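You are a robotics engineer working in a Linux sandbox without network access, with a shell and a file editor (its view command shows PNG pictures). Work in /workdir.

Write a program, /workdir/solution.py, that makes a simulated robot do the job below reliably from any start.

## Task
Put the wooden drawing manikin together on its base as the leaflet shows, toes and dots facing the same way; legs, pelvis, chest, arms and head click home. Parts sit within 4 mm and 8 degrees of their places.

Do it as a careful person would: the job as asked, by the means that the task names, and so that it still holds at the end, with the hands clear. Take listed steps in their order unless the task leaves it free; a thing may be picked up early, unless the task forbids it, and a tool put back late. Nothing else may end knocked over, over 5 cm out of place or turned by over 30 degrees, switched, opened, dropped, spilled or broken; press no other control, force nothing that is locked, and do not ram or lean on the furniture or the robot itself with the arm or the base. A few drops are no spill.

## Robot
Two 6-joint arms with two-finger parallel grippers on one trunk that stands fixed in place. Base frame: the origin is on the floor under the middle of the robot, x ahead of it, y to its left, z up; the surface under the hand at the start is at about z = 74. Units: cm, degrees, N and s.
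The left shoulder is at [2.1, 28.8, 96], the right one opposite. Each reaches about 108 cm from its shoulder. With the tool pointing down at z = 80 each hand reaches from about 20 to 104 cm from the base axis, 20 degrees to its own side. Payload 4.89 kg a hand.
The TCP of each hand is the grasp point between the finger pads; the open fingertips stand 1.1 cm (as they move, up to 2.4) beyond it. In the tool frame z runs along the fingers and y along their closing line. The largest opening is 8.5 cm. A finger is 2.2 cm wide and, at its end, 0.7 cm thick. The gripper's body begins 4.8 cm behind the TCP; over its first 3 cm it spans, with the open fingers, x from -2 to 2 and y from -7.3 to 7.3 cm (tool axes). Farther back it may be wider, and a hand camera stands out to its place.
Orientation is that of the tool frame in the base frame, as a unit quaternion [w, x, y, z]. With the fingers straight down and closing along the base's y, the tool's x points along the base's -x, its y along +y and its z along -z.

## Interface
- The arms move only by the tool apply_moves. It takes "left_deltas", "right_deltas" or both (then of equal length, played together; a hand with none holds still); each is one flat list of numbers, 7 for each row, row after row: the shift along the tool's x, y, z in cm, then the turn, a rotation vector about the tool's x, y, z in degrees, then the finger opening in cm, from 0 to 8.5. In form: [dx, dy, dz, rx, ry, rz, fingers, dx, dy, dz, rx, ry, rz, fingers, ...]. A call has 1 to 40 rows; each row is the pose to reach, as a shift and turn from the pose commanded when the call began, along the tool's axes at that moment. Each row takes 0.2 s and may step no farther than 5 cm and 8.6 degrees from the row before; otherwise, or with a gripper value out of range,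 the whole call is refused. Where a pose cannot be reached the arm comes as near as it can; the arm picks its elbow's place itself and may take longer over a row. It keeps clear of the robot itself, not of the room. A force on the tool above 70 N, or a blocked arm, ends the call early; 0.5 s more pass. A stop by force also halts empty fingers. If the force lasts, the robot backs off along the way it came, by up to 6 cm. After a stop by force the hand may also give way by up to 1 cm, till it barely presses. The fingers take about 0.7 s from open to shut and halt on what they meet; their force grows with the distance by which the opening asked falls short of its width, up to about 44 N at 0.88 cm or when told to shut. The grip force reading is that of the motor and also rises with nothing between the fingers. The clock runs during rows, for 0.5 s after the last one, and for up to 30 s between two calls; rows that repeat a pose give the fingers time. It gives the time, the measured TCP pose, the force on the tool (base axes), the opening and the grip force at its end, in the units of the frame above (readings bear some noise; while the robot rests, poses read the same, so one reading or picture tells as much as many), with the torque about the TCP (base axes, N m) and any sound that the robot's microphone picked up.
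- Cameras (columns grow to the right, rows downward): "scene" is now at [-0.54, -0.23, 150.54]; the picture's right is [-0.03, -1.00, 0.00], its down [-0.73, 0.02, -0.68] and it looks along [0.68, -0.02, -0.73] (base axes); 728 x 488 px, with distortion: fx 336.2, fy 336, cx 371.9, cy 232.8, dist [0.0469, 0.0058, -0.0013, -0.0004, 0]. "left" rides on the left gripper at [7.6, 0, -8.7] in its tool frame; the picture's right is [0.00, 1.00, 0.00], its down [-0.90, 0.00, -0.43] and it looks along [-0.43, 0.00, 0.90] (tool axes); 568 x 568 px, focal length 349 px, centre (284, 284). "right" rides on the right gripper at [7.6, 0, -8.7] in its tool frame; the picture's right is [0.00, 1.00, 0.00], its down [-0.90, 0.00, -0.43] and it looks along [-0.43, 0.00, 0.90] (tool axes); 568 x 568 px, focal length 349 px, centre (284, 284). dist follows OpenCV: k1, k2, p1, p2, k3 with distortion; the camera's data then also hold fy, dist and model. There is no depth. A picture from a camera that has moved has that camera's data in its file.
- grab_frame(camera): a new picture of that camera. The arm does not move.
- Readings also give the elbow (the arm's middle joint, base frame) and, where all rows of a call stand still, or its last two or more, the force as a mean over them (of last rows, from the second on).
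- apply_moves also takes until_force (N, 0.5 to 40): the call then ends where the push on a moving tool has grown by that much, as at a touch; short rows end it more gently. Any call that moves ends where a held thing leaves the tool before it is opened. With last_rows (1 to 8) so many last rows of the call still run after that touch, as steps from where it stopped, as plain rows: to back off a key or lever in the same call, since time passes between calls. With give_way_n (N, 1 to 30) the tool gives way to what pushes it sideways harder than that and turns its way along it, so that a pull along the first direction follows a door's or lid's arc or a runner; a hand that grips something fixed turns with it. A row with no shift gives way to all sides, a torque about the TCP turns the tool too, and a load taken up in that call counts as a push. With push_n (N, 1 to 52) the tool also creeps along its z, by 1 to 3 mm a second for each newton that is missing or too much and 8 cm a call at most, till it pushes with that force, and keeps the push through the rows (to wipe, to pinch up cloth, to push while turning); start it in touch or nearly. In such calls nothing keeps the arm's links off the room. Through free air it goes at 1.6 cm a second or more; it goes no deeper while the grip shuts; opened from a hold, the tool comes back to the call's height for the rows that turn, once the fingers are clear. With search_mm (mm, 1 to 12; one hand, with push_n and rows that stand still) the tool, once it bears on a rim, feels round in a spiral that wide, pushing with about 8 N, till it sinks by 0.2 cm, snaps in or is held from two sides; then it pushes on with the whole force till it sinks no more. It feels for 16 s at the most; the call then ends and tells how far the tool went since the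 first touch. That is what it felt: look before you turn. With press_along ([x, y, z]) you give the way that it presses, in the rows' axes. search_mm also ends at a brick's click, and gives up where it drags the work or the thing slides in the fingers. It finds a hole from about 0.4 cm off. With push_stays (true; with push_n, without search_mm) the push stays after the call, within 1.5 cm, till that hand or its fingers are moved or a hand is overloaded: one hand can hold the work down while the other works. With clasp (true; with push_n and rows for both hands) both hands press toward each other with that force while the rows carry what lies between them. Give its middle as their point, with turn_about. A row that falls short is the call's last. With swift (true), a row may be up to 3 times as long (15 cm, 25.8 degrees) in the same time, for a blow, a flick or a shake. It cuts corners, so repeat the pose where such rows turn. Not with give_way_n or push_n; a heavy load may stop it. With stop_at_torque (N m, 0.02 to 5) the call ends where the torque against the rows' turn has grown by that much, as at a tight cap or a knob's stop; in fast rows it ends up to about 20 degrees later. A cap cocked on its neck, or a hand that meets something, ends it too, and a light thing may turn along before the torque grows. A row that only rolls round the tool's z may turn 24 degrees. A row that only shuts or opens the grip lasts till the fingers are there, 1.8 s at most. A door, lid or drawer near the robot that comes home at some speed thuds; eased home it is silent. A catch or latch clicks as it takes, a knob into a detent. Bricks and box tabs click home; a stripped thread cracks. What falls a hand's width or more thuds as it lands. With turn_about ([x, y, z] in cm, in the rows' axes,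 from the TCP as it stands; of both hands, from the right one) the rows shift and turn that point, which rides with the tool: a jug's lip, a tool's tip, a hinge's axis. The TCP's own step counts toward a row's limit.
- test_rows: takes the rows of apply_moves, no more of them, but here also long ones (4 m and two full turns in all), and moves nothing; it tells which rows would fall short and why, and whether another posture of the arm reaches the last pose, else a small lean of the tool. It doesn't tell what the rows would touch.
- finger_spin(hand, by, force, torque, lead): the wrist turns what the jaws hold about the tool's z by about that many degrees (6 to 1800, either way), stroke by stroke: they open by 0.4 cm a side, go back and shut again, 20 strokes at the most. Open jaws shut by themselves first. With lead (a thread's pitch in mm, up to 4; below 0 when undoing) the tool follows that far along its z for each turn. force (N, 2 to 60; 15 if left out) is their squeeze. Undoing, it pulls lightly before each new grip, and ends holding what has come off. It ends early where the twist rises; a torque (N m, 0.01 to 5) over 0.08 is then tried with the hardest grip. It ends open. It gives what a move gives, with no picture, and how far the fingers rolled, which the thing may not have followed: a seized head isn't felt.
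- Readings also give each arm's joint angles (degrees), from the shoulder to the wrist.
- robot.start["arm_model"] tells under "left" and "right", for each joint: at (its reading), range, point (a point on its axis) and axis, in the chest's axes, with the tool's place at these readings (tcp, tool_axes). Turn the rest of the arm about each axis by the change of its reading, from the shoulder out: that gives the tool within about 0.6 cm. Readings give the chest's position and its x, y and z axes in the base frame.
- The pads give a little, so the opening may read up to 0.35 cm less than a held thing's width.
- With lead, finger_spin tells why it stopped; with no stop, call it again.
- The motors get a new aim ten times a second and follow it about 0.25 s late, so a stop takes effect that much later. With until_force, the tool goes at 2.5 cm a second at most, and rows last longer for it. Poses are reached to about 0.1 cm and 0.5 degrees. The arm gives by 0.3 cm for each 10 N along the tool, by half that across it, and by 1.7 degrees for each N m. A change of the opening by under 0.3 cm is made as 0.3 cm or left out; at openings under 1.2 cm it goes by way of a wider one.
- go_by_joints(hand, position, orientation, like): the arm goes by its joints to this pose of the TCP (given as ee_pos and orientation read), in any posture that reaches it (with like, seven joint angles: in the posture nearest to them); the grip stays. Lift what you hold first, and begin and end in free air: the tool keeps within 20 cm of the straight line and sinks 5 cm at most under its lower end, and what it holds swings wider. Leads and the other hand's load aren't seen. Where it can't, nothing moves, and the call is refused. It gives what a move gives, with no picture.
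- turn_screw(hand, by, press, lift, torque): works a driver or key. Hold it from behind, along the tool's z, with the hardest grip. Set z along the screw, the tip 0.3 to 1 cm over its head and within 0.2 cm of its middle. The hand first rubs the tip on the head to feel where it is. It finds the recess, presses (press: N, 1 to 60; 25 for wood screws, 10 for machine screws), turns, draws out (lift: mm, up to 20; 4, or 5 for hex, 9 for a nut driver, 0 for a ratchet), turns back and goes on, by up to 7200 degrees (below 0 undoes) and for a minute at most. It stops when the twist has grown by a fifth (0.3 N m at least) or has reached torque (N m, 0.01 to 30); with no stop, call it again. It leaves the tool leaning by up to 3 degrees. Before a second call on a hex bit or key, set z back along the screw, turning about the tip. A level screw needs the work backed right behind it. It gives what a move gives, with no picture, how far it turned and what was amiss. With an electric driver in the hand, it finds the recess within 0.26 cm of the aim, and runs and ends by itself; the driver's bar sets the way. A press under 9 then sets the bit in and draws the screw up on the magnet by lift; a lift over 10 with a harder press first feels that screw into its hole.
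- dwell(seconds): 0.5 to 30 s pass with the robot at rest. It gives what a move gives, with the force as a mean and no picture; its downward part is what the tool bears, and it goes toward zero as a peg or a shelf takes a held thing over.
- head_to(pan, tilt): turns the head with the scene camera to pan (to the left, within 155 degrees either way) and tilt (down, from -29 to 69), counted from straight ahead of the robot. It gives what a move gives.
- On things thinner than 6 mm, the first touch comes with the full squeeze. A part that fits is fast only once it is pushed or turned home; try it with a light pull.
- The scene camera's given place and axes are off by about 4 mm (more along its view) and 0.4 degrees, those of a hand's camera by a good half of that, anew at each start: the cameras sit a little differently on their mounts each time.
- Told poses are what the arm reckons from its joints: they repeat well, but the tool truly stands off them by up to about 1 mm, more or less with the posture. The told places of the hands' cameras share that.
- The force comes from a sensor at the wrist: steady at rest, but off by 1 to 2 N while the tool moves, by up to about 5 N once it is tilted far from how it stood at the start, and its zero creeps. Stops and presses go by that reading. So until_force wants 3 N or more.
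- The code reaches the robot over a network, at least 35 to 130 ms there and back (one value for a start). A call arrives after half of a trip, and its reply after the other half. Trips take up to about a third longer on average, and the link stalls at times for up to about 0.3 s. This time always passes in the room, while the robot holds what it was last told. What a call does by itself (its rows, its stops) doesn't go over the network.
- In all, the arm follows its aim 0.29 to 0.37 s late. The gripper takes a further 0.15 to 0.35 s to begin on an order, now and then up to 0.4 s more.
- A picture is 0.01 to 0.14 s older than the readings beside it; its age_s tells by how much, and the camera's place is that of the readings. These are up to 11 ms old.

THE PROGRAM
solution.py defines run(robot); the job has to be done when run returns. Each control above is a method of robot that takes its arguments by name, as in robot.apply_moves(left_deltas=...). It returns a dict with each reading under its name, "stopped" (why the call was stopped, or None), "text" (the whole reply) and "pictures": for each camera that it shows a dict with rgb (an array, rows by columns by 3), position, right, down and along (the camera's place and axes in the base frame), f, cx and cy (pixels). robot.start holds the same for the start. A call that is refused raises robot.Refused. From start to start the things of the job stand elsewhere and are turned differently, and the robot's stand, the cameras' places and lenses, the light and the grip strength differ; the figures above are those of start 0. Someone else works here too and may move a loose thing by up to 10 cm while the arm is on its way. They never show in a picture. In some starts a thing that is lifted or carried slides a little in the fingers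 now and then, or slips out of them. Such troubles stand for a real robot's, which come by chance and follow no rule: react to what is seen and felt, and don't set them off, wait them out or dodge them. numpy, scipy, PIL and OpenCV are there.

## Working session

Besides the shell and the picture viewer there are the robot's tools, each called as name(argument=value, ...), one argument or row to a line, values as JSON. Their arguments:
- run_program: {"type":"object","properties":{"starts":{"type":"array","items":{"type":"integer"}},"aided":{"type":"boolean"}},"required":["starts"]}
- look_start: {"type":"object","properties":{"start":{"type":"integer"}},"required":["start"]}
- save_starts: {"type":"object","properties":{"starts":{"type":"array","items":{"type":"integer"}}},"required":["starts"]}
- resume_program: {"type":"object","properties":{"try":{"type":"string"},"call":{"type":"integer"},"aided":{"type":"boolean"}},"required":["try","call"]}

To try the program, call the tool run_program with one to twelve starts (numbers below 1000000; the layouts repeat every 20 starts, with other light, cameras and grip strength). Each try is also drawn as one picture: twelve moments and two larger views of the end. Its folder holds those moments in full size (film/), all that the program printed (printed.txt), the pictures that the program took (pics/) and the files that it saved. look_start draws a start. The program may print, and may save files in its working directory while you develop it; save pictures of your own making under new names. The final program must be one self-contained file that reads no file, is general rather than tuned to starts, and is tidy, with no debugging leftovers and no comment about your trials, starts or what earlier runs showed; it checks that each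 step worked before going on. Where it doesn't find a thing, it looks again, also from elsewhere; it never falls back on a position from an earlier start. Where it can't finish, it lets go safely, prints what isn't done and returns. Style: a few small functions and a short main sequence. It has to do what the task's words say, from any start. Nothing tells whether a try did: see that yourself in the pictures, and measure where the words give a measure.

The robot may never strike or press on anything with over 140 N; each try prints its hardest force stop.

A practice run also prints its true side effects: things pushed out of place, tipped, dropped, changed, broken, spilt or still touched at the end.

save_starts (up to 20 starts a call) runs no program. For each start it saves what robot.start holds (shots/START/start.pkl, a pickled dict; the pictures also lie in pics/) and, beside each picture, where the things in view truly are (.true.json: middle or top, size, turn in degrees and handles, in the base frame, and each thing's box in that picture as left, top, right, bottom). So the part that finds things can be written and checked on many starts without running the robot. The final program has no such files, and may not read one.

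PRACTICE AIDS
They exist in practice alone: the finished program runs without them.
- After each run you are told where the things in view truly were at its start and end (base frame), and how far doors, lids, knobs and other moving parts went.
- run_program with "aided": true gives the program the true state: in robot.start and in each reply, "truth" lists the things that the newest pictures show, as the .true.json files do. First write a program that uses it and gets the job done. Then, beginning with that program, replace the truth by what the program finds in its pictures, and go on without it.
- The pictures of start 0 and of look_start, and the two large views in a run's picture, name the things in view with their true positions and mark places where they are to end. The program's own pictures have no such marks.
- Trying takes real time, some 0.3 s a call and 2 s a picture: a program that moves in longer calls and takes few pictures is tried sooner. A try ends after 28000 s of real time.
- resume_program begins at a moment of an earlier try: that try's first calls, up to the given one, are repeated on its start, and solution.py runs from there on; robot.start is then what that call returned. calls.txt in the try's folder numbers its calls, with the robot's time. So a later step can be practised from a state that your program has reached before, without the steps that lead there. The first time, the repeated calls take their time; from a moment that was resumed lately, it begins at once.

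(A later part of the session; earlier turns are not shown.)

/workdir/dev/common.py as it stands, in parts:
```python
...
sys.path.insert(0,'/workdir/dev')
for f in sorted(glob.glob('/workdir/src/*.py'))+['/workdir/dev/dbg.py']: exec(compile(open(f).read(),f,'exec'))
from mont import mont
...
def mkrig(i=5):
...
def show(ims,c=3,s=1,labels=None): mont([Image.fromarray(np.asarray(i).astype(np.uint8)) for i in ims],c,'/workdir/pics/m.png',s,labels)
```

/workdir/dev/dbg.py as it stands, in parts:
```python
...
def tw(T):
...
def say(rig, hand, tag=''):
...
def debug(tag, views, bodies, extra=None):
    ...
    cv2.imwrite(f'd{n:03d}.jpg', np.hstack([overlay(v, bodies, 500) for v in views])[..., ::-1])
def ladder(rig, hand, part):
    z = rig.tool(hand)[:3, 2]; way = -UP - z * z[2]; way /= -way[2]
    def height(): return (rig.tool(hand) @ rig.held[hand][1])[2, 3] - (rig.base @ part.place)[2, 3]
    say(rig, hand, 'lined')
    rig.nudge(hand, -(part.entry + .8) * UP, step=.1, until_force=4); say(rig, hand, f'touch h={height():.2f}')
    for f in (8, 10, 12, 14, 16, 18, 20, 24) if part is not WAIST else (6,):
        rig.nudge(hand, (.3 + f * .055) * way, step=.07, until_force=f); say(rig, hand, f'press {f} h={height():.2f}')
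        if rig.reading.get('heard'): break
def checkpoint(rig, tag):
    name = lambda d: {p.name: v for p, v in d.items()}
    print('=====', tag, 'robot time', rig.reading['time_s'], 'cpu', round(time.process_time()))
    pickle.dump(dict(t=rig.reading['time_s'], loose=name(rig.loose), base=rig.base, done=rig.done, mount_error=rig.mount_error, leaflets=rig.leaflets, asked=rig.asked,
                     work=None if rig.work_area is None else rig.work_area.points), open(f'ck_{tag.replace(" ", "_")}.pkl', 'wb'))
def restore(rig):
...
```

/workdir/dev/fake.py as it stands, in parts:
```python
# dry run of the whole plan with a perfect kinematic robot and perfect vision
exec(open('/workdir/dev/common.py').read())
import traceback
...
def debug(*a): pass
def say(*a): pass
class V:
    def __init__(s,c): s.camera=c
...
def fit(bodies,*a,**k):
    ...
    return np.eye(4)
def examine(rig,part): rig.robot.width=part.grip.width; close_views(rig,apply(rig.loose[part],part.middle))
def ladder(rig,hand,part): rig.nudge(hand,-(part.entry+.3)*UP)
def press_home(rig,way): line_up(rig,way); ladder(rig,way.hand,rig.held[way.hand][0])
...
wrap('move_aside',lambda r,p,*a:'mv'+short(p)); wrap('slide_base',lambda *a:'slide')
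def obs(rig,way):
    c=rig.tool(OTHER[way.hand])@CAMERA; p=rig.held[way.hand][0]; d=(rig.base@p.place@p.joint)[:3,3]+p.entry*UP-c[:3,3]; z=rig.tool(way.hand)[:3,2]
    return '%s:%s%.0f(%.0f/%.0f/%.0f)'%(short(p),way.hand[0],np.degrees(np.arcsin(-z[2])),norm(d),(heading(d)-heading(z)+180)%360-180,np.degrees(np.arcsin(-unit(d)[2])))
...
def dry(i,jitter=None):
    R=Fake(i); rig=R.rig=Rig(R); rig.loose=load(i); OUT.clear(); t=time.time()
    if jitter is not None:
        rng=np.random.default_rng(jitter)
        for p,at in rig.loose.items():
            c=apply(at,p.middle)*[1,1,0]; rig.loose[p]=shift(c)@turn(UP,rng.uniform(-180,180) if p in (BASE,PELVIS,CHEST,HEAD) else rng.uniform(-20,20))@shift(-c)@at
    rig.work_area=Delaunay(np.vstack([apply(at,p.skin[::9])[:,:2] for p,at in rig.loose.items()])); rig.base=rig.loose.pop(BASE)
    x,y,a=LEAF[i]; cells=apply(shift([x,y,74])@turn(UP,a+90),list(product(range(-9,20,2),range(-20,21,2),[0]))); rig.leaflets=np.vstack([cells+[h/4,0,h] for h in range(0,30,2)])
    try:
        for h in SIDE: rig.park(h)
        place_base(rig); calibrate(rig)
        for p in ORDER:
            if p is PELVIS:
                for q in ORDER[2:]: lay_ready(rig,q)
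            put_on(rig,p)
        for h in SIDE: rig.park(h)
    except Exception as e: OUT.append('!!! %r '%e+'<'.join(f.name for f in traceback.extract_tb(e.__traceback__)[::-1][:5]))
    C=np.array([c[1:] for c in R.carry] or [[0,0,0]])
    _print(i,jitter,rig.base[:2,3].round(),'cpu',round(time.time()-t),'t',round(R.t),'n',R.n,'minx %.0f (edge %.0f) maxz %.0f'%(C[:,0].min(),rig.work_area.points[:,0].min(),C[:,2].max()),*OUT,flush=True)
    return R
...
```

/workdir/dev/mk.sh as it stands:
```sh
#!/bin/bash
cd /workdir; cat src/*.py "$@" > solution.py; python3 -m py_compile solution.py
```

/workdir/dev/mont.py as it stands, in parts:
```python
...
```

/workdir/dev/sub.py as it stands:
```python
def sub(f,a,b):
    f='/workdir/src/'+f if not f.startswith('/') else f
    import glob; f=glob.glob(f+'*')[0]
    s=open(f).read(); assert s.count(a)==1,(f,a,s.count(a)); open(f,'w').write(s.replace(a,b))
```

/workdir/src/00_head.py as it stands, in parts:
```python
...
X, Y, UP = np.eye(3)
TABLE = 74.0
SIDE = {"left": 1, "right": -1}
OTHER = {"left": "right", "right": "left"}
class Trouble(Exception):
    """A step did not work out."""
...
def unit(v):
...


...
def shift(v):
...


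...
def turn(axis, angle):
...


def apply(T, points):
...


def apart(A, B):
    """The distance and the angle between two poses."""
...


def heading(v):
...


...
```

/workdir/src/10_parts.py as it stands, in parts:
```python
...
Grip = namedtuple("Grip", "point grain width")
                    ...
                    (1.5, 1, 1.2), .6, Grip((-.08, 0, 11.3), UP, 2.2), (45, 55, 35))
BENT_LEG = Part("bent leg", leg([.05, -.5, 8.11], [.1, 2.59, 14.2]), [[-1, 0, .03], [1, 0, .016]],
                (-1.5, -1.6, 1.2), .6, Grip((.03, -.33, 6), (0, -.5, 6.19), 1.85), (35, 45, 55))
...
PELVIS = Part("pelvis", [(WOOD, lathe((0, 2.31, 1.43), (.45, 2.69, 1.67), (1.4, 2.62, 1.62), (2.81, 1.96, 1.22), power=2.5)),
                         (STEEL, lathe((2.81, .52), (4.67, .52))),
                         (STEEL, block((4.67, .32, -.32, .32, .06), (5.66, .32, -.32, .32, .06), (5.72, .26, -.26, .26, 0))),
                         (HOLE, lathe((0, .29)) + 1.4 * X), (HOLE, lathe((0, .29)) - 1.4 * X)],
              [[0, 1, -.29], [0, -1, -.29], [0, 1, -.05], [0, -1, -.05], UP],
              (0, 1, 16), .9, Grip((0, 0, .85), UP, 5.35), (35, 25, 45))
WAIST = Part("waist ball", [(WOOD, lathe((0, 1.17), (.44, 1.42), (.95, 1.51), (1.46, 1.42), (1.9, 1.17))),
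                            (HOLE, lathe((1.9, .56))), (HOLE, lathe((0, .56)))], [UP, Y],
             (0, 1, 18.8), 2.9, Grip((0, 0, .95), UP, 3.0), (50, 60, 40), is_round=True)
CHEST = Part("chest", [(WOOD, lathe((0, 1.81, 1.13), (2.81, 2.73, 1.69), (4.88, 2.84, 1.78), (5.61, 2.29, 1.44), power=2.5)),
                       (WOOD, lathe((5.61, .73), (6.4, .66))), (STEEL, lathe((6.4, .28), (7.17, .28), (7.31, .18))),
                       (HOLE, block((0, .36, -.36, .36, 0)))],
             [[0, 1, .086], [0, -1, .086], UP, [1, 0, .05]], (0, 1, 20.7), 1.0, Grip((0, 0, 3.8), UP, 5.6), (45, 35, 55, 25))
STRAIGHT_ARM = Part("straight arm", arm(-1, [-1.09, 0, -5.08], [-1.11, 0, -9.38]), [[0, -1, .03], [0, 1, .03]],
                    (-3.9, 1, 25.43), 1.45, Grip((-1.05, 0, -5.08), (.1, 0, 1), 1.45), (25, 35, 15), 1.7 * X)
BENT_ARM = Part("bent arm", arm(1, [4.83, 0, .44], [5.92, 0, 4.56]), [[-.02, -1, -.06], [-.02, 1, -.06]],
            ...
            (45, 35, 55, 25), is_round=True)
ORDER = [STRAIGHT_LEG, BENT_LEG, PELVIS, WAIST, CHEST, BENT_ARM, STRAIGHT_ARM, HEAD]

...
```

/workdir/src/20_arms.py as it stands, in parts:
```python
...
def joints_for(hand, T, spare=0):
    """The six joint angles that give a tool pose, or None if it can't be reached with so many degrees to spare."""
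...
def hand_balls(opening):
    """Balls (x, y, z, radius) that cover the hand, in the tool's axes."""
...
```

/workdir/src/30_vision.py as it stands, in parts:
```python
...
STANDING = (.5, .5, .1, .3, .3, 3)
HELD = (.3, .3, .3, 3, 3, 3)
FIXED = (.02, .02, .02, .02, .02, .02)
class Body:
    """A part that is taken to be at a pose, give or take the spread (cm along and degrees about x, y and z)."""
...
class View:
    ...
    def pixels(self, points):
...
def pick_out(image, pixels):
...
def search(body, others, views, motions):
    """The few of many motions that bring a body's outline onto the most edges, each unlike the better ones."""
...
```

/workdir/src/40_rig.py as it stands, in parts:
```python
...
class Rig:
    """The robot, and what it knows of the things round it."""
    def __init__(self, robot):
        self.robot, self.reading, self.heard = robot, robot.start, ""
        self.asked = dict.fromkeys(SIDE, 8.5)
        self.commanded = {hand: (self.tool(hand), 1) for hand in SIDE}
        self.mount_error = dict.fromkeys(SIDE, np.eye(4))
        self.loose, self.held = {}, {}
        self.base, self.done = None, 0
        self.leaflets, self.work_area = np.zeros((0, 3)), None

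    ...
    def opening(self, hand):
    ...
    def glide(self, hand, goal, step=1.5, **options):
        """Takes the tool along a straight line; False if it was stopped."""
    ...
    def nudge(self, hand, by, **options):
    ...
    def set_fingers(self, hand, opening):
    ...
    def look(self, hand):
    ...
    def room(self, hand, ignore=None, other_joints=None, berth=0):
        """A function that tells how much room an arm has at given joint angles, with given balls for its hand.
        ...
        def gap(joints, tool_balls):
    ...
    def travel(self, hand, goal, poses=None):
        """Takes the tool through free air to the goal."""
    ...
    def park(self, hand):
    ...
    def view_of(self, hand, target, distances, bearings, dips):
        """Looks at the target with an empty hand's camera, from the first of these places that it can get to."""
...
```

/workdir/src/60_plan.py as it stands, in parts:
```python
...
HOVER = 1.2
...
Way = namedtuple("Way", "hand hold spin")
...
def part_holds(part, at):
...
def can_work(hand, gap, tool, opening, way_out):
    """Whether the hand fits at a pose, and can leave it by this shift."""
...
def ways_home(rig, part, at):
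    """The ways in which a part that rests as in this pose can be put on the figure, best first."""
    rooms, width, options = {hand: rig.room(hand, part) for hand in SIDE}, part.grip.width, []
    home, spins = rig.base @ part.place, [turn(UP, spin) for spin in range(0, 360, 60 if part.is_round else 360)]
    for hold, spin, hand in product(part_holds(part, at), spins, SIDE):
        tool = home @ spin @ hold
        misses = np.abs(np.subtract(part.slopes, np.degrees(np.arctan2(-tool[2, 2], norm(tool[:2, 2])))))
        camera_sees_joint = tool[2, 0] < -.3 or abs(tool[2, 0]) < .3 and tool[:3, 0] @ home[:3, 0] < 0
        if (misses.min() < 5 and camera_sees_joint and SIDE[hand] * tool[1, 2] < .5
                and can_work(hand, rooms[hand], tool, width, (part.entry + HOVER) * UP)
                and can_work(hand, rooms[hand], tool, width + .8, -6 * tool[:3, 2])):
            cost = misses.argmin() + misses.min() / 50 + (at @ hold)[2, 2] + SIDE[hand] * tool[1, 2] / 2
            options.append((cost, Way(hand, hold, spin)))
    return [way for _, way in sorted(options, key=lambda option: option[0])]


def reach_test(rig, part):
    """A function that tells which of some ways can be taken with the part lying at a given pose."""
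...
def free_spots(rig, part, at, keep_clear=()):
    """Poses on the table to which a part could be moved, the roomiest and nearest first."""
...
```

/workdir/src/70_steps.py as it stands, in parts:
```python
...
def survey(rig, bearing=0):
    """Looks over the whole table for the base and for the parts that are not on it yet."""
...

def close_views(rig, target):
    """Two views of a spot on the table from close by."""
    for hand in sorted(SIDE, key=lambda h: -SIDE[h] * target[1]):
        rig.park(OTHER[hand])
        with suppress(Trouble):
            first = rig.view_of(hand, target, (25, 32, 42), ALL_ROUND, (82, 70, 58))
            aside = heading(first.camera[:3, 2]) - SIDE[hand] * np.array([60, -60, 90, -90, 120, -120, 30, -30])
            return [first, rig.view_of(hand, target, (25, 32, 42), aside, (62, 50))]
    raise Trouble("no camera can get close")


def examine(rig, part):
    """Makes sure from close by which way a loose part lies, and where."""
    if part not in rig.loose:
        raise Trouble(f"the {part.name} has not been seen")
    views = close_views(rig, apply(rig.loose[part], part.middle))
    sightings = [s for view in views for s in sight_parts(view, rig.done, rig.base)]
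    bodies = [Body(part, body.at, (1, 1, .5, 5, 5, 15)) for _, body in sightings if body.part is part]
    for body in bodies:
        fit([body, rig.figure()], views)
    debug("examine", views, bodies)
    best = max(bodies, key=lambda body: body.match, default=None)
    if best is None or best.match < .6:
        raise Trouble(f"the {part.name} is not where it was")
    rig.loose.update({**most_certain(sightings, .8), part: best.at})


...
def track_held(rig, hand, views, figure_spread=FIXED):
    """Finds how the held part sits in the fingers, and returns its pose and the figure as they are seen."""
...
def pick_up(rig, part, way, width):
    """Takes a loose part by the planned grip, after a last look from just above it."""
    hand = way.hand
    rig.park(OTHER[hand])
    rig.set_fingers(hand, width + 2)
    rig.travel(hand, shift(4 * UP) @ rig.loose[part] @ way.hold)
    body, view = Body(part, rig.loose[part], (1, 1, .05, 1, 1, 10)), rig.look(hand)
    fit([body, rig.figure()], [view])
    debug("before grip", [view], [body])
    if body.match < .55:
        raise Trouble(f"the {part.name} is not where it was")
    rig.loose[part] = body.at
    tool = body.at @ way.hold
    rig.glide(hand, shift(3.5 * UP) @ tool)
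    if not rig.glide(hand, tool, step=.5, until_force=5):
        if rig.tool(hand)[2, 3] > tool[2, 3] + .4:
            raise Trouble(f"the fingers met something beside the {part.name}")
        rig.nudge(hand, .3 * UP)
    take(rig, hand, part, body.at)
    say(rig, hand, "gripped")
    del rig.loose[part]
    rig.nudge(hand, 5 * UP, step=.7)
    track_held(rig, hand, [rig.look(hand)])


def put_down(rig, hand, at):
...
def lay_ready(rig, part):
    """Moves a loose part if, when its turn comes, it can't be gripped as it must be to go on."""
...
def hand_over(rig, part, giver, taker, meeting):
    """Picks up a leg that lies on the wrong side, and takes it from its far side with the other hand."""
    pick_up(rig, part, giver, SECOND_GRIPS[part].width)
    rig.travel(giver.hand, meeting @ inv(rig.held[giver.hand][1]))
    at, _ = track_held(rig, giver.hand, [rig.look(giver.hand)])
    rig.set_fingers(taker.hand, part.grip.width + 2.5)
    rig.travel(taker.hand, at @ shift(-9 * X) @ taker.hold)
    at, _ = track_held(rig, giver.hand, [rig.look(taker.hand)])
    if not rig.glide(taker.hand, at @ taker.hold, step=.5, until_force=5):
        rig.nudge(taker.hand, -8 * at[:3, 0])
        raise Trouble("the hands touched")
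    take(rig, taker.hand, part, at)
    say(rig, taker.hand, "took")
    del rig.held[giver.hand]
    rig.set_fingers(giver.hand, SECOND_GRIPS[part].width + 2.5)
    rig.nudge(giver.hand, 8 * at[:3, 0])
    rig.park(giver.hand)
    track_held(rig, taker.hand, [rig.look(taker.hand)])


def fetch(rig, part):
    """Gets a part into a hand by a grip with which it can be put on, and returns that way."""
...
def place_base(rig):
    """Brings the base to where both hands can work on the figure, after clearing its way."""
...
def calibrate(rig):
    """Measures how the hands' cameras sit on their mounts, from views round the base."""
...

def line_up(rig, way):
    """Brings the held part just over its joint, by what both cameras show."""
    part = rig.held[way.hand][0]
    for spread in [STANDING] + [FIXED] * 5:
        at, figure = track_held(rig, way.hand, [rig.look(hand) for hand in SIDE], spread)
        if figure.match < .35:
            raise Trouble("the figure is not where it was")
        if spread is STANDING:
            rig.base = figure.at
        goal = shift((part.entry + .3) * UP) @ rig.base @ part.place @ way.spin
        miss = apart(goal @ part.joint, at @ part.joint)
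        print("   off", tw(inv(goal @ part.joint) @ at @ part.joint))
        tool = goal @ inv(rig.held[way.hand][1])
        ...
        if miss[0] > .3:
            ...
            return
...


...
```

View /workdir/pics/m.png

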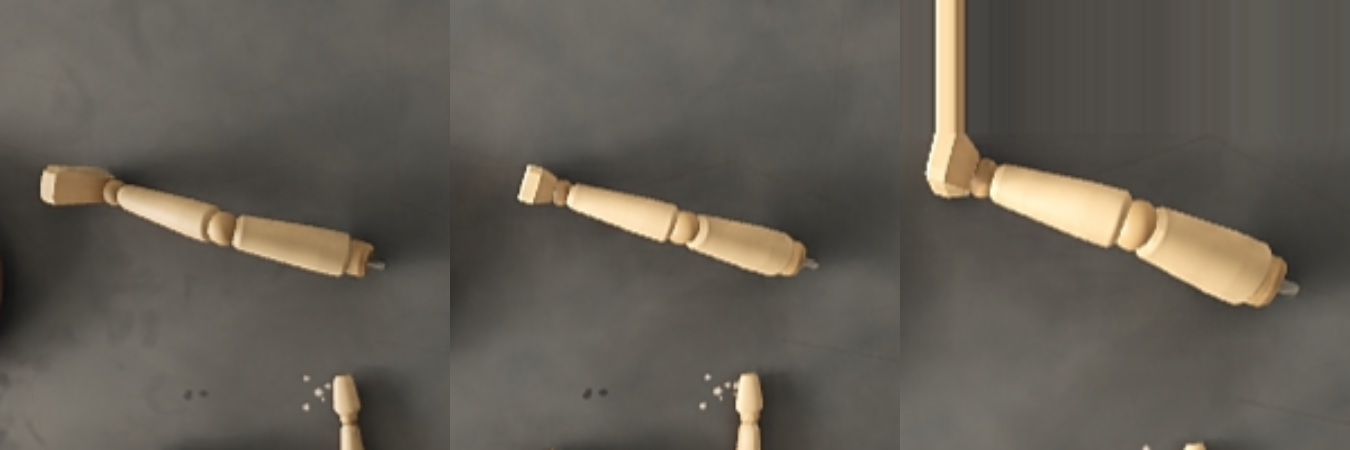

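```bash
cd /workdir && cat > /tmp/p.py <<'E'
import sys,re; sys.path.insert(0,'/workdir/dev')
from sub import sub
sub('10','[[-1, 0, .03], [1, 0, .016]],','[[-1, 0, .03], [1, 0, .016], [0, -1, .18]],')
sub('10','Grip((-1.05, 0, -5.08), (.1, 0, 1), 1.45), (25, 35, 15)','Grip((-.73, 0, -3.4), (1.09, 0, 5.08), 1.5), (5, 12)')
sub('10','''ORDER = [''','''DOTS = {PELVIS: (0, -1.66, 1.24), CHEST: (0, -1.72, 3.45)}
ORDER = [''')
sub('60','''        camera_sees_joint = tool[2, 0] < -.3 or abs(tool[2, 0]) < .3 and tool[:3, 0] @ home[:3, 0] < 0
''','''        camera_sees_joint = hold[:3, 0] @ unit(part.joint[:3, 3] - part.grip.point) > .3
''')
sub('60','can_work(hand, rooms[hand], tool, width + .8, -6','can_work(hand, rooms[hand], tool, width, -6')
open('/workdir/src/50_find.py','a').write('''

def right_way_round(part, at, views):
    """The pose of a block, turned about if its dot shows on the back or is missing on the front."""
    def evidence(T):
        dot = apply(T, DOTS[part])
        marks = apply(T, np.array([0 * X, X, -X, UP, -UP]) * .65 + DOTS[part])
        shades = [pick_out(view.rgb, view.pixels(marks)).sum(1) for view in views
                  if unit(dot - view.camera[:3, 3]) @ T[:3, 1] > .3]
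        return sum(.7 - shade[0] / np.median(shade) for shade in shades)
    return max((at, at @ turn(UP, 180)), key=evidence) if part in DOTS else at
''')
sub('70','part: best.at})','part: right_way_round(part, best.at, views)})')
sub('70','''def close_views(rig, target):
    """Two views of a spot on the table from close by."""
''','''def close_views(rig, part):
    """Two views of a loose part from close by: from above, and aslant."""
    at = rig.loose[part]
    target = apply(at, part.middle)
    faces = [heading(side * at[:3, 1]) for side in (1, -1) if part in DOTS and abs(at[2, 1]) < .5]
''')
sub('70','(25, 32, 42), aside, (62, 50))','(25, 32, 42), [*faces, *aside], (62, 50))')
sub('70','close_views(rig, apply(rig.loose[part], part.middle))','close_views(rig, part)')
sub('/workdir/dev/fake.py','close_views(rig,apply(rig.loose[part],part.middle))','close_views(rig,part)')
sub('40','self.loose, self.held = {}, {}','self.loose, self.held, self.lay = {}, {}, {}')
sub('70','    del rig.loose[part]\n','    rig.lay[part] = rig.loose.pop(part)\n')
sub('70','''    del rig.held[giver.hand]
''','''    del rig.held[giver.hand]
    rig.lay[part] = shift([*at[:2, 3], TABLE]) @ part.rests[0]
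''')
p='/workdir/src/70_steps.py'; s=open(p).read()
a=s.index('def line_up(')
s=s[:a]+'''def line_up(rig, way, aside):
    """Brings the held part just over its joint, by what both cameras show."""
    part = rig.held[way.hand][0]
    for spread in [STANDING] + [FIXED] * 5:
        at, figure = track_held(rig, way.hand, [rig.look(hand) for hand in SIDE], spread)
        if figure.match < .35:
            raise Trouble("the figure is not where it was")
        if spread is STANDING:
            rig.base = figure.at
        goal = shift((part.entry + .3) * UP) @ rig.base @ part.place @ shift(aside) @ way.spin
        miss = apart(goal @ part.joint, at @ part.joint)
        print("   off", tw(inv(goal @ part.joint) @ at @ part.joint))
        tool = goal @ inv(rig.held[way.hand][1])
        if rig.room(way.hand)(joints_for(way.hand, shift(-part.entry * UP) @ tool), hand_balls(part.grip.width)) < 0:
            raise Trouble(f"the {part.name} sits badly in the fingers")
        if miss[0] > .3:
            rig.glide(way.hand, shift(.5 * UP) @ tool, step=.3)
        if np.any(miss > [.05, .7]):
            rig.glide(way.hand, tool, step=.3)
        if np.all(miss < [.15, 1.5]):
            return
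    raise Trouble(f"the {part.name} could not be lined up")


def lower_in(rig, way):
    """Lowers the held part into its joint; if it lands on the rim, it is lifted and tried a little to the side."""
    hand, part, hover = way.hand, rig.held[way.hand][0], rig.tool(way.hand)
    for aside in (0 * X, 0 * X, Y, -Y, X, -X):
        line_up(rig, way, .12 * aside)
        for force in (4, 6):
            rig.nudge(hand, -(height(rig, hand) + .3) * UP, step=.1, until_force=force)
            say(rig, hand, f"touch h={height(rig, hand):.2f}")
            if height(rig, hand) < .32:
                return
        rig.nudge(hand, (part.entry + HOVER - height(rig, hand)) * UP, step=.3)
        rig.glide(hand, hover, step=.5)
    raise Trouble(f"the {part.name} does not go in")


def height(rig, hand):
    """How far above its place the held part is."""
    part, in_hand = rig.held[hand]
    return ((rig.tool(hand) @ in_hand - rig.base @ part.place) @ part.joint)[2, 3]


def press(rig, hand):
    """Presses down harder and harder till there is a click; False if there is none, or if the fingers slide."""
    start, rig.heard = rig.tool(hand), ""
    give = -UP - start[:3, 2] * start[2, 2]  # the arm gives twice as much along the tool as across it
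    for force in (10, 13, 16, 20, 24, 29, 35):
        rig.glide(hand, shift(give / -give[2] * (.3 + .055 * force)) @ start, step=.07, until_force=force)
        say(rig, hand, f"press {force} dz={rig.tool(hand)[2, 3] - start[2, 3]:.2f}")
        if "snap" in rig.heard or rig.tool(hand)[2, 3] < start[2, 3] - .6:
            break
    return "snap" in rig.heard


def put_on(rig, part):
    """Fetches a part, stands it over its place, presses it home and lets go."""
    way = fetch(rig, part)
    hand, home = way.hand, rig.base @ part.place
    hover = shift([1.5 * np.sign(part.place[0, 3]), 0, part.entry + HOVER])
    rig.travel(hand, home @ hover @ way.spin @ inv(rig.held[hand][1]))
    across = [heading(rig.tool(hand)[:3, 2]) + s * a for a in (90, 110, 70, 130, 50, 150) for s in (SIDE[hand], -SIDE[hand])]
    rig.view_of(OTHER[hand], (home @ part.joint)[:3, 3] + part.entry * UP, (22, 26, 32), across, (28, 38, 18, 48))
    lower_in(rig, way)
    clicked = part is WAIST or press(rig, hand)
    del rig.held[hand]
    rig.set_fingers(hand, rig.opening(hand) + .7)
    rig.nudge(hand, -6 * rig.tool(hand)[:3, 2], step=.6)
    bodies = [Body(part, rig.base @ part.place, HELD), rig.figure()]
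    views = [rig.look(h) for h in SIDE]
    fit(bodies, views, (8, 5, 3, 2, 2))
    debug("left", views, bodies)
    rig.base, rig.done = bodies[1].at, rig.done + 1
    print("   sits", tw(inv(rig.base @ part.place) @ bodies[0].at), tw(rig.base))
    assert clicked, part.name
    rig.park(OTHER[hand])


# ---------------------------------------------------------------- the job

def free_hands(rig):
    """Lays down what the hands hold, and takes them out of the way."""
    for hand in sorted(SIDE, key=lambda h: h in rig.held):
        if hand in rig.held:
            part, in_hand = rig.held[hand]
            reachable, ways = reach_test(rig, part), [Way(hand, inv(in_hand), None)]
            spots = (at for at in free_spots(rig, part, rig.lay[part]) if any(reachable(ways, shift(1.5 * UP) @ at)))
            put_down(rig, hand, next(spots, rig.lay[part]))
        rig.park(hand)


def build(rig):
    """Puts on the parts that are still loose, in the leaflet's order."""
    if not rig.done:
        place_base(rig)
        calibrate(rig)
    for part in ORDER[rig.done:]:
        checkpoint(rig, part.name)
        if part is PELVIS:  # the arms can still reach across the figure
            for later in ORDER[rig.done:]:
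                lay_ready(rig, later)
        put_on(rig, part)


def run(robot):
    rig = Rig(robot)
    for attempt in range(6):
        try:
            free_hands(rig)
            if attempt or not restore(rig):
                survey(rig, 40 * (attempt % 3) * (-1) ** attempt)
            build(rig)
            free_hands(rig)
            return print("The manikin is together.")
        except Trouble as trouble:
            print("Trouble:", trouble)
'''
open(p,'w').write(s)
p='/workdir/dev/dbg.py'; s=open(p).read()
a=s.index('def ladder'); b=s.index('def checkpoint')
s=s[:a]+s[b:]
open(p,'w').write(s)
open('/workdir/dev/log.py','w').write('''import builtins
def print(*a):
    with open('log.txt', 'a') as f: builtins.print(*a, file=f)
    if str(a[0]).startswith(('Trouble', 'The man', 'Not done')): builtins.print(*a)
''')
p='/workdir/dev/fake.py'; s=open(p).read()
s=re.sub(r'def ladder.*\ndef press_home.*\n','def press(rig,hand): rig.nudge(hand,.3*UP); return True\n',s).replace('def obs(rig,way)','def obs(rig,way,_)')
s=s.replace('''        place_base(rig); calibrate(rig)
        for p in ORDER:
            if p is PELVIS:
                for q in ORDER[2:]: lay_ready(rig,q)
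            put_on(rig,p)
''','        build(rig)\n').replace('def say(*a): pass','def say(*a): pass\ndef checkpoint(*a): pass')
open(p,'w').write(s)
E
python3 /tmp/p.py; (python3 dev/fake.py 0 1 2  > /tmp/f1.txt & python3 dev/fake.py 5 6 7 > /tmp/f2.txt; wait; cat /tmp/f1.txt /tmp/f2.txt);  dev/mk.sh dev/dbg.py dev/log.py
```

```text
0 None [73.  2.] cpu 32 t 688 n 245 minx 60 (edge 57) maxz 105 slide SL:r46(22/-90/28) BL:r32(22/-90/18) mvP mvC mvSA P:l34(22/110/28) WB:l50(22/110/18) C:l45(22/130/28) BA:r-4(22/-90/28) mvSA mvSA mvSA !!! Trouble('no grip was found for the straight arm') fetch<put_on<build<dry
1 None [78.  2.] cpu 16 t 678 n 248 minx 69 (edge 68) maxz 107 mvP slide SL:r46(22/-90/28) BL:r32(22/-90/18) mvP mvC mvSA P:l34(22/110/28) WB:l50(22/110/18) C:l45(22/130/28) BA:r-4(22/-90/28) mvSA mvSA mvSA !!! Trouble('no grip was found for the straight arm') fetch<put_on<build<dry
2 None [73.  2.] cpu 16 t 658 n 241 minx 67 (edge 63) maxz 106 slide SL:r46(22/-90/28) BL:r32(22/-90/18) mvP mvSA mvH P:l34(22/110/28) WB:l50(22/110/18) C:l35(22/110/18) BA:r-4(22/-90/28) mvSA mvSA mvSA !!! Trouble('no grip was found for the straight arm') fetch<put_on<build<dry
5 None [73.  2.] cpu 25 t 692 n 253 minx 59 (edge 57) maxz 107 slide SL:r46(22/-90/28) BL:r32(22/-90/18) mvP mvC mvSA mvH P:l24(22/90/28) WB:r50(22/-110/18) C:l45(22/130/28) BA:r-4(22/-90/28) mvSA mvSA mvSA !!! Trouble('no grip was found for the straight arm') fetch<put_on<build<dry
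6 None [74.  6.] cpu 22 t 625 n 224 minx 62 (edge 60) maxz 107 slide SL:r46(22/-90/28) BL:r32(22/-90/18) mvP mvSA P:l24(22/90/28) WB:l50(22/110/18) C:l45(22/130/28) BA:r-4(22/-90/28) mvSA mvSA mvSA !!! Trouble('no grip was found for the straight arm') fetch<put_on<build<dry
7 None [73.  2.] cpu 17 t 642 n 236 minx 59 (edge 58) maxz 109 slide SL:r46(22/-90/28) BL:r32(22/-90/18) mvC mvSA mvH P:l34(22/110/28) WB:r50(22/-110/18) C:l45(22/130/28) BA:r-4(22/-90/28) mvSA mvSA mvSA !!! Trouble('no grip was found for the straight arm') fetch<put_on<build<dry
```

```bash
cd /workdir && cat > /tmp/a.py <<'E'
exec(open('/workdir/dev/common.py').read())
rig=mkrig(); rig.base=shift([73,2,74])@turn(UP,-18); rig.done=6; p=STRAIGHT_ARM; gap=rig.room('right',p)
for z in (3.0,3.4,3.7):
  p.grip=Grip((-.2146*z,0,-z),(1.09,0,5.08),1.5)
  for h in part_holds(p,shift([70,-20,74])@p.rests[0])[:14]:
    T=rig.base@p.place@h; q=joints_for('right',T,-100)
    if h[2,0]>0: print(z,round(np.degrees(np.arcsin(-T[2,2]))),q.round(),round(gap(q,hand_balls(1.5)),2),round(gap(q,hand_balls(1.5)[:6]),2),round(gap(q,hand_balls(1.5)[16:22]),2))
E
python3 /tmp/a.py
```

```text
3.0 2 [   8.   56.   91.  233.   26. -171.] 0.27 0.38 2.38
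3.0 7 [  8.  52.  94. 221.  26. 178.] 0.23 0.36 2.38
3.0 -3 [   9.   59.   87.  243.   28. -162.] 0.35 0.35 2.37
3.0 11 [  8.  48.  97. 208.  27. 168.] 0.18 0.35 2.37
3.0 -8 [   9.   62.   83.  252.   30. -154.] 0.33 0.33 2.37
3.0 16 [  8.  43.  99. 196.  28. 159.] 0.14 0.33 2.36
3.0 -13 [   9.   65.   80.  260.   33. -147.] 0.36 0.36 2.38
3.4 2 [   8.   56.   91.  233.   26. -171.] 0.47 0.58 2.51
3.4 7 [  8.  52.  94. 221.  26. 178.] 0.42 0.56 2.5
3.4 -3 [   9.   60.   87.  244.   28. -162.] 0.55 0.55 2.5
3.4 11 [  8.  48.  97. 209.  27. 168.] 0.38 0.55 2.48
3.4 -8 [   9.   63.   83.  253.   30. -154.] 0.54 0.54 2.49
3.4 16 [  9.  44.  99. 196.  28. 159.] 0.34 0.53 2.47
3.4 -13 [   9.   66.   80.  260.   33. -147.] 0.57 0.57 2.13
3.7 2 [   8.   57.   91.  233.   26. -171.] 0.61 0.74 2.63
3.7 7 [  8.  52.  94. 222.  26. 178.] 0.57 0.72 2.62
3.7 -3 [   9.   60.   87.  244.   28. -162.] 0.71 0.72 2.62
3.7 11 [  8.  48.  97. 209.  27. 168.] 0.54 0.7 2.6
3.7 -8 [   9.   63.   83.  253.   30. -154.] 0.71 0.71 2.62
3.7 16 [  9.  44.  99. 197.  28. 159.] 0.49 0.67 2.58
3.7 -13 [   9.   66.   80.  260.   33. -147.] 0.73 0.73 1.83
```

```bash
cd /workdir && sed -i 's/1.5), (5, 12)/1.5), (-6, 19)/' src/10_parts.py && (python3 dev/fake.py 0 1 2  > /tmp/f1.txt & python3 dev/fake.py 5 6 7 > /tmp/f2.txt; wait; cat /tmp/f1.txt /tmp/f2.txt | sed 's/([^)]*)//g');  dev/mk.sh dev/dbg.py dev/log.py
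```

```text
0 None [73.  2.] cpu 29 t 688 n 245 minx 60  maxz 105 slide SL:r46 BL:r32 mvP mvC mvSA P:l34 WB:l50 C:l45 BA:r-4 mvSA mvSA mvSA !!! Trouble fetch<put_on<build<dry
1 None [78.  2.] cpu 14 t 678 n 248 minx 69  maxz 107 mvP slide SL:r46 BL:r32 mvP mvC mvSA P:l34 WB:l50 C:l45 BA:r-4 mvSA mvSA mvSA !!! Trouble fetch<put_on<build<dry
2 None [73.  2.] cpu 15 t 658 n 241 minx 67  maxz 106 slide SL:r46 BL:r32 mvP mvSA mvH P:l34 WB:l50 C:l35 BA:r-4 mvSA mvSA mvSA !!! Trouble fetch<put_on<build<dry
5 None [73.  2.] cpu 23 t 692 n 253 minx 59  maxz 107 slide SL:r46 BL:r32 mvP mvC mvSA mvH P:l24 WB:r50 C:l45 BA:r-4 mvSA mvSA mvSA !!! Trouble fetch<put_on<build<dry
6 None [74.  6.] cpu 17 t 625 n 224 minx 62  maxz 107 slide SL:r46 BL:r32 mvP mvSA P:l24 WB:l50 C:l45 BA:r-4 mvSA mvSA mvSA !!! Trouble fetch<put_on<build<dry
7 None [73.  2.] cpu 14 t 642 n 236 minx 59  maxz 109 slide SL:r46 BL:r32 mvC mvSA mvH P:l34 WB:r50 C:l45 BA:r-4 mvSA mvSA mvSA !!! Trouble fetch<put_on<build<dry
```

run_program(
  starts=[0,1,2,3],
  aided=true,
)

```text
start 0: the program ran to its end; ended at 1820 s after 807 calls; force stops 0; side effects: none; picture: runs/015_start0/film.png
truly, at the start (base frame, cm): manikin base middle [63.1, -8.2, 74.9], turned -161.0 degrees; waist ball middle [90.1, 18.0, 74.9], turned -12.0 degrees; straight leg middle [59.8, -27.9, 75.1], turned -92.0 degrees; bent leg middle [63.8, 14.6, 75.1], turned -106.0 degrees; pelvis block middle [76.9, -19.1, 75.1], turned -11.0 degrees; chest block middle [85.5, 2.9, 75.7], turned -131.0 degrees; straight arm middle [78.1, 15.9, 74.7], turned -107.0 degrees; bent arm middle [69.8, -34.8, 74.6], turned -110.0 degrees; manikin head middle [84.0, -32.1, 75.4], turned -139.0 degrees
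truly, at the end (base frame, cm): manikin base middle [73.1, 2.1, 74.9], turned -19.0 degrees; waist ball middle [73.4, 3.1, 93.7], turned 29.0 degrees; straight leg middle [74.4, 1.7, 83.0], turned -19.0 degrees; bent leg middle [71.3, 1.3, 83.0], turned -19.0 degrees; pelvis block middle [73.4, 3.1, 92.9], turned -21.0 degrees; chest block middle [73.4, 3.1, 98.4], turned -20.0 degrees; straight arm middle [77.0, 15.2, 74.7], turned -107.0 degrees; bent arm middle [79.2, 0.9, 102.4], turned -21.0 degrees; manikin head middle [84.0, -32.1, 75.4], turned -139.0 degrees; leaflet middle [106.9, 12.8, 87.3], turned -87.0 degrees
truly, parts that move: red mailer right inner wall turns from 90 (shut) to 0 (open) degrees: 0 at the start, 0 to 0 on the way, 0 at the end; red mailer right front ear turns from 90 (shut) to 0 (open) degrees: -0 at the start, -0 to -0 on the way, -0 at the end; red mailer right wall top turns from 90 (shut) to 0 (open) degrees: -0 at the start, -0 to -0 on the way, -0 at the end; red mailer right outer wall turns from 90 (shut) to 0 (open) degrees: -0 at the start, -0 to -0 on the way, -0 at the end
Trouble: no grip was found for the straight arm
Trouble: no grip was found for the straight arm
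Trouble: no grip was found for the straight arm
Trouble: no grip was found for the straight arm
Trouble: no grip was found for the straight arm
Trouble: no grip was found for the straight arm

start 1: the program ran to its end; ended at 1774 s after 804 calls; force stops 0; side effects: none; picture: runs/015_start1/film.png
truly, at the start (base frame, cm): manikin base middle [97.2, -5.0, 74.9], turned 74.0 degrees; waist ball middle [69.2, 9.6, 74.9], turned -158.0 degrees; straight leg middle [73.2, -24.6, 75.1], turned -72.0 degrees; bent leg middle [72.2, 28.0, 75.1], turned -99.0 degrees; pelvis block middle [79.3, -8.2, 75.1], turned 60.0 degrees; chest block middle [86.1, 15.2, 75.7], turned -37.0 degrees; straight arm middle [88.7, 36.0, 74.7], turned -83.0 degrees; bent arm middle [85.2, -21.2, 74.6], turned -81.0 degrees; manikin head middle [70.5, -6.7, 75.4], turned -15.0 degrees
truly, at the end (base frame, cm): manikin base middle [76.8, 2.0, 74.9], turned -20.0 degrees; waist ball middle [77.1, 2.9, 93.7], turned -108.0 degrees; straight leg middle [78.1, 1.5, 83.0], turned -20.0 degrees; bent leg middle [75.0, 1.1, 83.0], turned -21.0 degrees; pelvis block middle [77.1, 2.9, 92.9], turned -21.0 degrees; chest block middle [77.1, 2.9, 98.4], turned -21.0 degrees; straight arm middle [77.0, 30.0, 74.7], turned -23.0 degrees; bent arm middle [82.9, 0.7, 102.4], turned -21.0 degrees; manikin head middle [70.5, -6.7, 75.4], turned -15.0 degrees; leaflet middle [112.1, 33.9, 87.3], turned -88.0 degrees
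truly, parts that move: red mailer right inner wall turns from 90 (shut) to 0 (open) degrees: 0 at the start, 0 to 0 on the way, 0 at the end; red mailer right wall top turns from 90 (shut) to 0 (open) degrees: -0 at the start, -0 to -0 on the way, -0 at the end
Trouble: no grip was found for the straight arm
Trouble: no grip was found for the straight arm
Trouble: no grip was found for the straight arm
Trouble: no grip was found for the straight arm
Trouble: no grip was found for the straight arm
Trouble: no grip was found for the straight arm

start 2: the program ran to its end; ended at 1711 s after 762 calls; force stops 0; side effects: none; picture: runs/015_start2/film.png
truly, at the start (base frame, cm): manikin base middle [71.7, 4.3, 74.9], turned -72.0 degrees; waist ball middle [87.7, 10.3, 74.9], turned 54.0 degrees; straight leg middle [68.7, -20.2, 75.1], turned -110.0 degrees; bent leg middle [67.3, 25.0, 75.1], turned -99.0 degrees; pelvis block middle [92.6, -15.4, 75.1], turned -180.0 degrees; chest block middle [86.6, -1.9, 75.7], turned 178.0 degrees; straight arm middle [84.8, 29.8, 74.7], turned -105.0 degrees; bent arm middle [82.9, -27.7, 74.6], turned -51.0 degrees; manikin head middle [82.8, -11.7, 75.4], turned 113.0 degrees
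truly, at the end (base frame, cm): manikin base middle [73.0, 1.9, 74.9], turned -19.0 degrees; waist ball middle [73.3, 2.8, 93.7], turned -22.0 degrees; straight leg middle [74.3, 1.4, 83.0], turned -18.0 degrees; bent leg middle [71.2, 1.0, 83.0], turned -18.0 degrees; pelvis block middle [73.3, 2.8, 92.9], turned -19.0 degrees; chest block middle [73.3, 2.8, 98.4], turned -19.0 degrees; straight arm middle [82.9, 27.1, 74.7], turned -104.0 degrees; bent arm middle [79.1, 0.8, 102.4], turned -19.0 degrees; manikin head middle [86.1, -14.9, 75.4], turned 23.0 degrees; leaflet middle [108.8, 17.1, 87.3], turned -71.0 degrees
Trouble: the waist ball is not where it was
Trouble: no grip was found for the straight arm
Trouble: no grip was found for the straight arm
Trouble: no grip was found for the straight arm
Trouble: no grip was found for the straight arm
Trouble: no grip was found for the straight arm

start 3: the program ran to its end; ended at 1819 s after 858 calls; force stops 0; side effects: none; picture: runs/015_start3/film.png
truly, at the start (base frame, cm): manikin base middle [67.6, 7.5, 74.9], turned -77.0 degrees; waist ball middle [76.6, 38.2, 74.9], turned 11.0 degrees; straight leg middle [65.0, -14.7, 75.1], turned -92.0 degrees; bent leg middle [64.4, 29.9, 75.1], turned -101.0 degrees; pelvis block middle [90.3, -0.1, 75.1], turned 153.0 degrees; chest block middle [90.9, 18.6, 75.7], turned 177.0 degrees; straight arm middle [84.0, 32.6, 74.7], turned -92.0 degrees; bent arm middle [76.0, -22.0, 74.6], turned -105.0 degrees; manikin head middle [88.7, 6.3, 75.4], turned -84.0 degrees
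truly, at the end (base frame, cm): manikin base middle [73.1, 2.0, 74.9], turned -19.0 degrees; waist ball middle [73.4, 3.0, 93.7], turned -165.0 degrees; straight leg middle [74.4, 1.6, 83.0], turned -19.0 degrees; bent leg middle [71.3, 1.1, 83.0], turned -20.0 degrees; pelvis block middle [73.4, 3.0, 92.9], turned -20.0 degrees; chest block middle [73.4, 3.0, 98.4], turned -19.0 degrees; straight arm middle [82.9, 30.0, 74.7], turned -61.0 degrees; bent arm middle [79.2, 1.0, 102.4], turned -19.0 degrees; manikin head middle [88.9, 6.0, 75.4], turned -114.0 degrees; leaflet middle [108.0, 31.9, 87.3], turned -93.0 degrees
Trouble: the bent leg does not go in
Trouble: no grip was found for the straight arm
Trouble: no grip was found for the straight arm
Trouble: no grip was found for the straight arm
Trouble: no grip was found for the straight arm
Trouble: no grip was found for the straight arm
```

```bash
cd /workdir && cat > dev/sum.py <<'E'
import sys,glob,re
for d in sorted(glob.glob('/workdir/runs/'+sys.argv[1]+'*')):
    out=[d.split('/')[-1]]; last=None
    for l in open(d+'/log.txt'):
        if l.startswith('====='): out.append('| '+''.join(w[0] for w in l[6:].split(' robot')[0].split()).upper())
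        elif l.startswith('touch'): out.append('t'+re.search(r'h=(\S+)',l)[1].replace('0.','.'))
        elif l.startswith('press'):
            last='%s/%s'%re.search(r'press (\d+) dz=(\S+)',l).groups()
            if 'snap' in l: out.append('S'+last.replace('0.','.')); last=None
        elif 'sits' in l and last: out.append('NOSNAP'+last); last=None
        elif l.startswith('Trouble'): out.append('!'+l[9:40].strip())
        elif l.startswith('gripped'): g=re.search(r' g (\S+)',l)[1]
        elif ' held ' in l:
            v=[float(x) for x in re.findall(r'-?\d+\.\d+',l.split('[')[-1])]; m=float(re.search(r'm=(\S+)',l)[1])
            if max(map(abs,v[:3]))>.3 or max(map(abs,v[3:]))>4: out.append('slip%s'%l.split()[0])
            if m<.5: out.append('m%s=%.2f'%(l.split()[0],m))
    print(*out,'grip',g)
E
python3 dev/sum.py 015 | sed 's/| SA !no.*grip/ grip/'; cat > /tmp/a.py <<'E'
exec(open('/workdir/dev/common.py').read())
rig=mkrig(); rig.base=shift([73,2,74])@turn(UP,-18); rig.done=6; p=STRAIGHT_ARM; gap=rig.room('right',p)
print(p.slopes)
for h in part_holds(p,shift([70,-20,74])@p.rests[0])[:22]:
    T=rig.base@p.place@h
    if h[2,0]>0: print(round(np.degrees(np.arcsin(-T[2,2]))),*[(str(joints_for('right',A,-100).round()),round(gap(joints_for('right',A,5),hand_balls(1.5)),2)) for A in (T,shift(2.65*UP)@T,T@shift(-6*UP))])
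E
python3 /tmp/a.py | sed 's/np.float64//g'
```

```text
015_start0 | SL t.08 S13/-.09 | BL slip14 t.11 S13/-.13 | P m32=0.49 t.16 S10/-.15 | WB t.06 | C t.17 S16/-.14 | BA t.13 S13/-.15  grip 43.9
015_start1 | SL t.10 S16/-.13 | BL t.57 t.52 t.49 t.09 S13/-.13 | P t.15 S20/-.11 | WB t.05 | C t.14 S20/-.42 | BA slip53 slip54 t.14 S10/-.15  grip 30.9
015_start2 | SL t.10 S10/-.09 | BL t.13 S13/-.26 | P t.16 S13/-.15 | WB !the waist ball is not where it | WB slip42 slip43 t.03 | C t.14 S16/-.16 | BA t.14 S13/-.15  grip 38.6
015_start3 | SL t.13 S13/-.11 | BL t.55 t.55 t.58 t.56 t.61 t.61 t.50 t.48 t.46 t.44 t.58 t.58 !the bent leg does not go in | BL t.06 S10/-.12 | P t.17 S16/-.16 | WB t.04 | C t.14 S10/-.11 | BA t.09 S20/-.13  grip 42.7
(-6, 19)
2 ('[   8.   56.   91.  233.   26. -171.]', -inf) ('[   8.   53.   91.  231.   26. -171.]', -inf) ('[   3.   53.   98.  236.   21. -172.]', -inf)
7 ('[  8.  52.  94. 221.  26. 178.]', -inf) ('[  8.  49.  95. 219.  26. 178.]', -inf) ('[  3.  48. 102. 221.  21. 174.]', -inf)
-3 ('[   9.   60.   87.  244.   28. -162.]', (0.55)) ('[   9.   57.   88.  241.   28. -162.]', (0.14)) ('[   3.   58.   94.  250.   22. -160.]', (4.54))
11 ('[  8.  48.  97. 209.  27. 168.]', -inf) ('[  8.  45.  97. 206.  27. 168.]', -inf) ('[  3.  43. 105. 205.  22. 162.]', (4.03))
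-8 ('[   9.   63.   83.  253.   30. -154.]', (0.54)) ('[   9.   60.   85.  251.   30. -154.]', (0.2)) ('[   3.   61.   90.  261.   25. -150.]', (3.2))
16 ('[  9.  44.  99. 196.  28. 159.]', (0.34)) ('[  9.  41.  99. 193.  28. 159.]', (0.01)) ('[  3.  38. 106. 190.  24. 152.]', (3.87))
-13 ('[   9.   66.   80.  260.   33. -147.]', (0.57)) ('[   9.   63.   81.  258.   33. -147.]', (0.23)) ('[   4.   65.   87.  269.   28. -142.]', -inf)
21 ('[  9.  40. 100. 185.  31. 152.]', (0.39)) ('[  9.  38.  99. 181.  31. 152.]', (0.05)) ('[  4.  34. 106. 177.  27. 144.]', (3.7))
-18 ('[  10.   68.   77.  266.   37. -142.]', -inf) ('[  10.   65.   78.  265.   37. -142.]', -inf) ('[   5.   67.   83.  276.   32. -137.]', -inf)
26 ('[  9.  38.  99. 174.  34. 146.]', (0.42)) ('[  9.  35.  99. 171.  34. 146.]', (0.08)) ('[  5.  31. 105. 166.  31. 138.]', (3.48))
-23 ('[  11.   71.   74.  271.   41. -138.]', -inf) ('[  11.   68.   76.  270.   41. -138.]', -inf) ('[   6.   70.   80.  281.   37. -133.]', -inf)
```

```bash
cd /workdir && sed -i 's/Grip((-.73, 0, -3.4), (1.09, 0, 5.08), 1.5)/Grip((-.88, 0, -4.1), (1.09, 0, 5.08), 1.45)/' src/10_parts.py; awk '/===== bent leg/{f=1} /===== pelvis/{f=0} f' runs/015_start3/log.txt | grep "held\|off\|touch\|sits" | sed -e 's/ d=\[[^]]*\]//' -e 's/ t [0-9.]* \[[^]]*\]/ /' -e 's/ w .*//' | tail -n +5 | cut -c1-110; grep sits runs/015_start3/log.txt | head -1
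```

```text
17 held bent leg m=0.67 0.54 [0.01 0.07 -0.14 | 3.3 -1.3 1.8]
   off [-1.41 -0.21 0.97 | -0.1 -0.9 -2.1]
18 held bent leg m=0.76 0.56 [-0.09 -0.15 0.12 | -2.8 1.1 -1.4]
   off [0.12 -0.01 0.00 | 0.2 0.6 3.1]
19 held bent leg m=0.75 0.52 [0.02 -0.02 -0.02 | -0.8 -0.2 -0.5]
   off [0.10 -0.02 0.03 | -0.2 -0.3 1.1]
touch h=0.55  F [0.8, 1.2, -0.6] T [-0.2, -0.06, -0.09]
touch h=0.55  F [0.8, 1.3, -0.9] T [-0.2, -0.11, -0.1]
20 held bent leg m=0.66 0.58 [0.07 0.19 -0.08 | 3.6 -0.9 1.9]
   off [-1.35 -0.23 0.95 | -0.0 -0.9 -2.0]
21 held bent leg m=0.74 0.54 [-0.08 -0.15 0.10 | -3.1 0.8 -1.6]
   off [0.05 -0.06 0.04 | -0.0 0.3 3.6]
22 held bent leg m=0.78 0.53 [-0.01 -0.02 -0.01 | -0.4 0.1 -0.2]
   off [0.00 0.07 0.04 | 0.2 -0.0 0.5]
touch h=0.58  F [0.3, 0.8, -0.7] T [-0.2, -0.08, -0.05]
touch h=0.56  F [0.8, 1.1, -0.9] T [-0.24, -0.05, -0.11]
23 held bent leg m=0.68 0.55 [0.05 0.14 -0.08 | 3.0 -0.7 1.4]
   off [-1.42 -0.47 1.07 | -0.6 -0.5 -1.3]
24 held bent leg m=0.71 0.57 [-0.05 -0.11 0.10 | -2.6 0.5 -1.3]
   off [0.08 -0.02 -0.05 | -0.0 0.1 3.1]
25 held bent leg m=0.77 0.53 [-0.02 -0.01 -0.00 | -0.4 0.3 -0.2]
   off [0.05 0.05 0.03 | 0.1 0.3 0.7]
touch h=0.61  F [0.6, 1.6, -1.2] T [-0.26, -0.06, -0.14]
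touch h=0.61  F [0.8, 1.1, -1.1] T [-0.25, -0.06, -0.11]
26 held bent leg m=0.70 0.57 [0.05 0.12 -0.08 | 2.7 -0.7 1.4]
   off [-1.37 -0.13 1.02 | 0.0 -0.5 -1.0]
27 held bent leg m=0.77 0.54 [-0.06 -0.12 0.07 | -2.7 0.6 -1.4]
   off [0.05 0.04 -0.06 | 0.1 0.3 3.2]
28 held bent leg m=0.79 0.56 [0.04 -0.03 0.01 | -0.2 0.1 -0.0]
   off [0.04 0.03 -0.01 | 0.2 -0.0 0.2]
touch h=0.50  F [1.1, 1.6, -0.6] T [-0.27, -0.06, -0.14]
touch h=0.48  F [0.8, 1.6, -0.8] T [-0.29, -0.1, -0.1]
29 held bent leg m=0.66 0.56 [0.08 0.17 -0.09 | 3.5 -1.1 1.7]
   off [-1.57 -0.26 0.93 | -0.5 -1.0 -1.5]
30 held bent leg m=0.77 0.54 [-0.11 -0.11 0.10 | -3.0 0.8 -1.7]
   off [0.05 -0.01 0.04 | 0.3 0.3 3.4]
31 held bent leg m=0.80 0.52 [0.01 -0.03 0.01 | -0.5 0.3 -0.2]
   off [-0.04 -0.05 0.02 | -0.2 0.3 0.7]
touch h=0.46  F [0.5, 1.2, -0.6] T [-0.23, -0.05, -0.1]
touch h=0.44  F [0.4, 1.2, -1.5] T [-0.22, -0.06, -0.12]
32 held bent leg m=0.67 0.55 [0.04 0.12 -0.11 | 2.9 -0.4 1.6]
   off [-1.31 -0.23 1.01 | -0.2 -0.1 -0.5]
33 held bent leg m=0.76 0.54 [-0.04 -0.14 0.09 | -2.8 0.7 -1.5]
   off [0.04 0.01 -0.05 | 0.4 0.4 3.1]
34 held bent leg m=0.76 0.54 [-0.01 0.02 0.02 | 0.1 -0.0 0.1]
   off [0.01 0.05 0.03 | -0.1 -0.0 -0.3]
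touch h=0.58  F [0.9, 1.0, -0.8] T [-0.21, -0.1, -0.07]
touch h=0.58  F [0.8, 0.9, -1.1] T [-0.22, -0.13, -0.07]
38 held bent leg m=0.99 0.00 [0.00 -0.03 0.03 | 0.4 0.1 0.2]
39 held bent leg m=0.90 0.72 [0.00 0.03 0.01 | 0.1 -0.1 0.1]
   off [-1.48 -0.22 0.95 | -0.2 -0.1 1.5]
40 held bent leg m=0.88 0.71 [-0.02 -0.03 -0.00 | -0.1 0.2 0.1]
   off [0.01 0.01 0.03 | -0.1 -0.0 0.2]
touch h=0.06  F [1.1, -2.7, 1.2] T [0.25, 0.05, 0.39]
   sits [0.06 -0.05 -0.01 | -0.0 0.0 0.8] [73.04 2.07 74.06 | 0.1 0.0 -20.3]
   sits [0.03 -0.09 -0.01 | -0.2 -0.1 -1.3] [72.96 2.02 74.04 | 0.1 0.0 -17.7]
```

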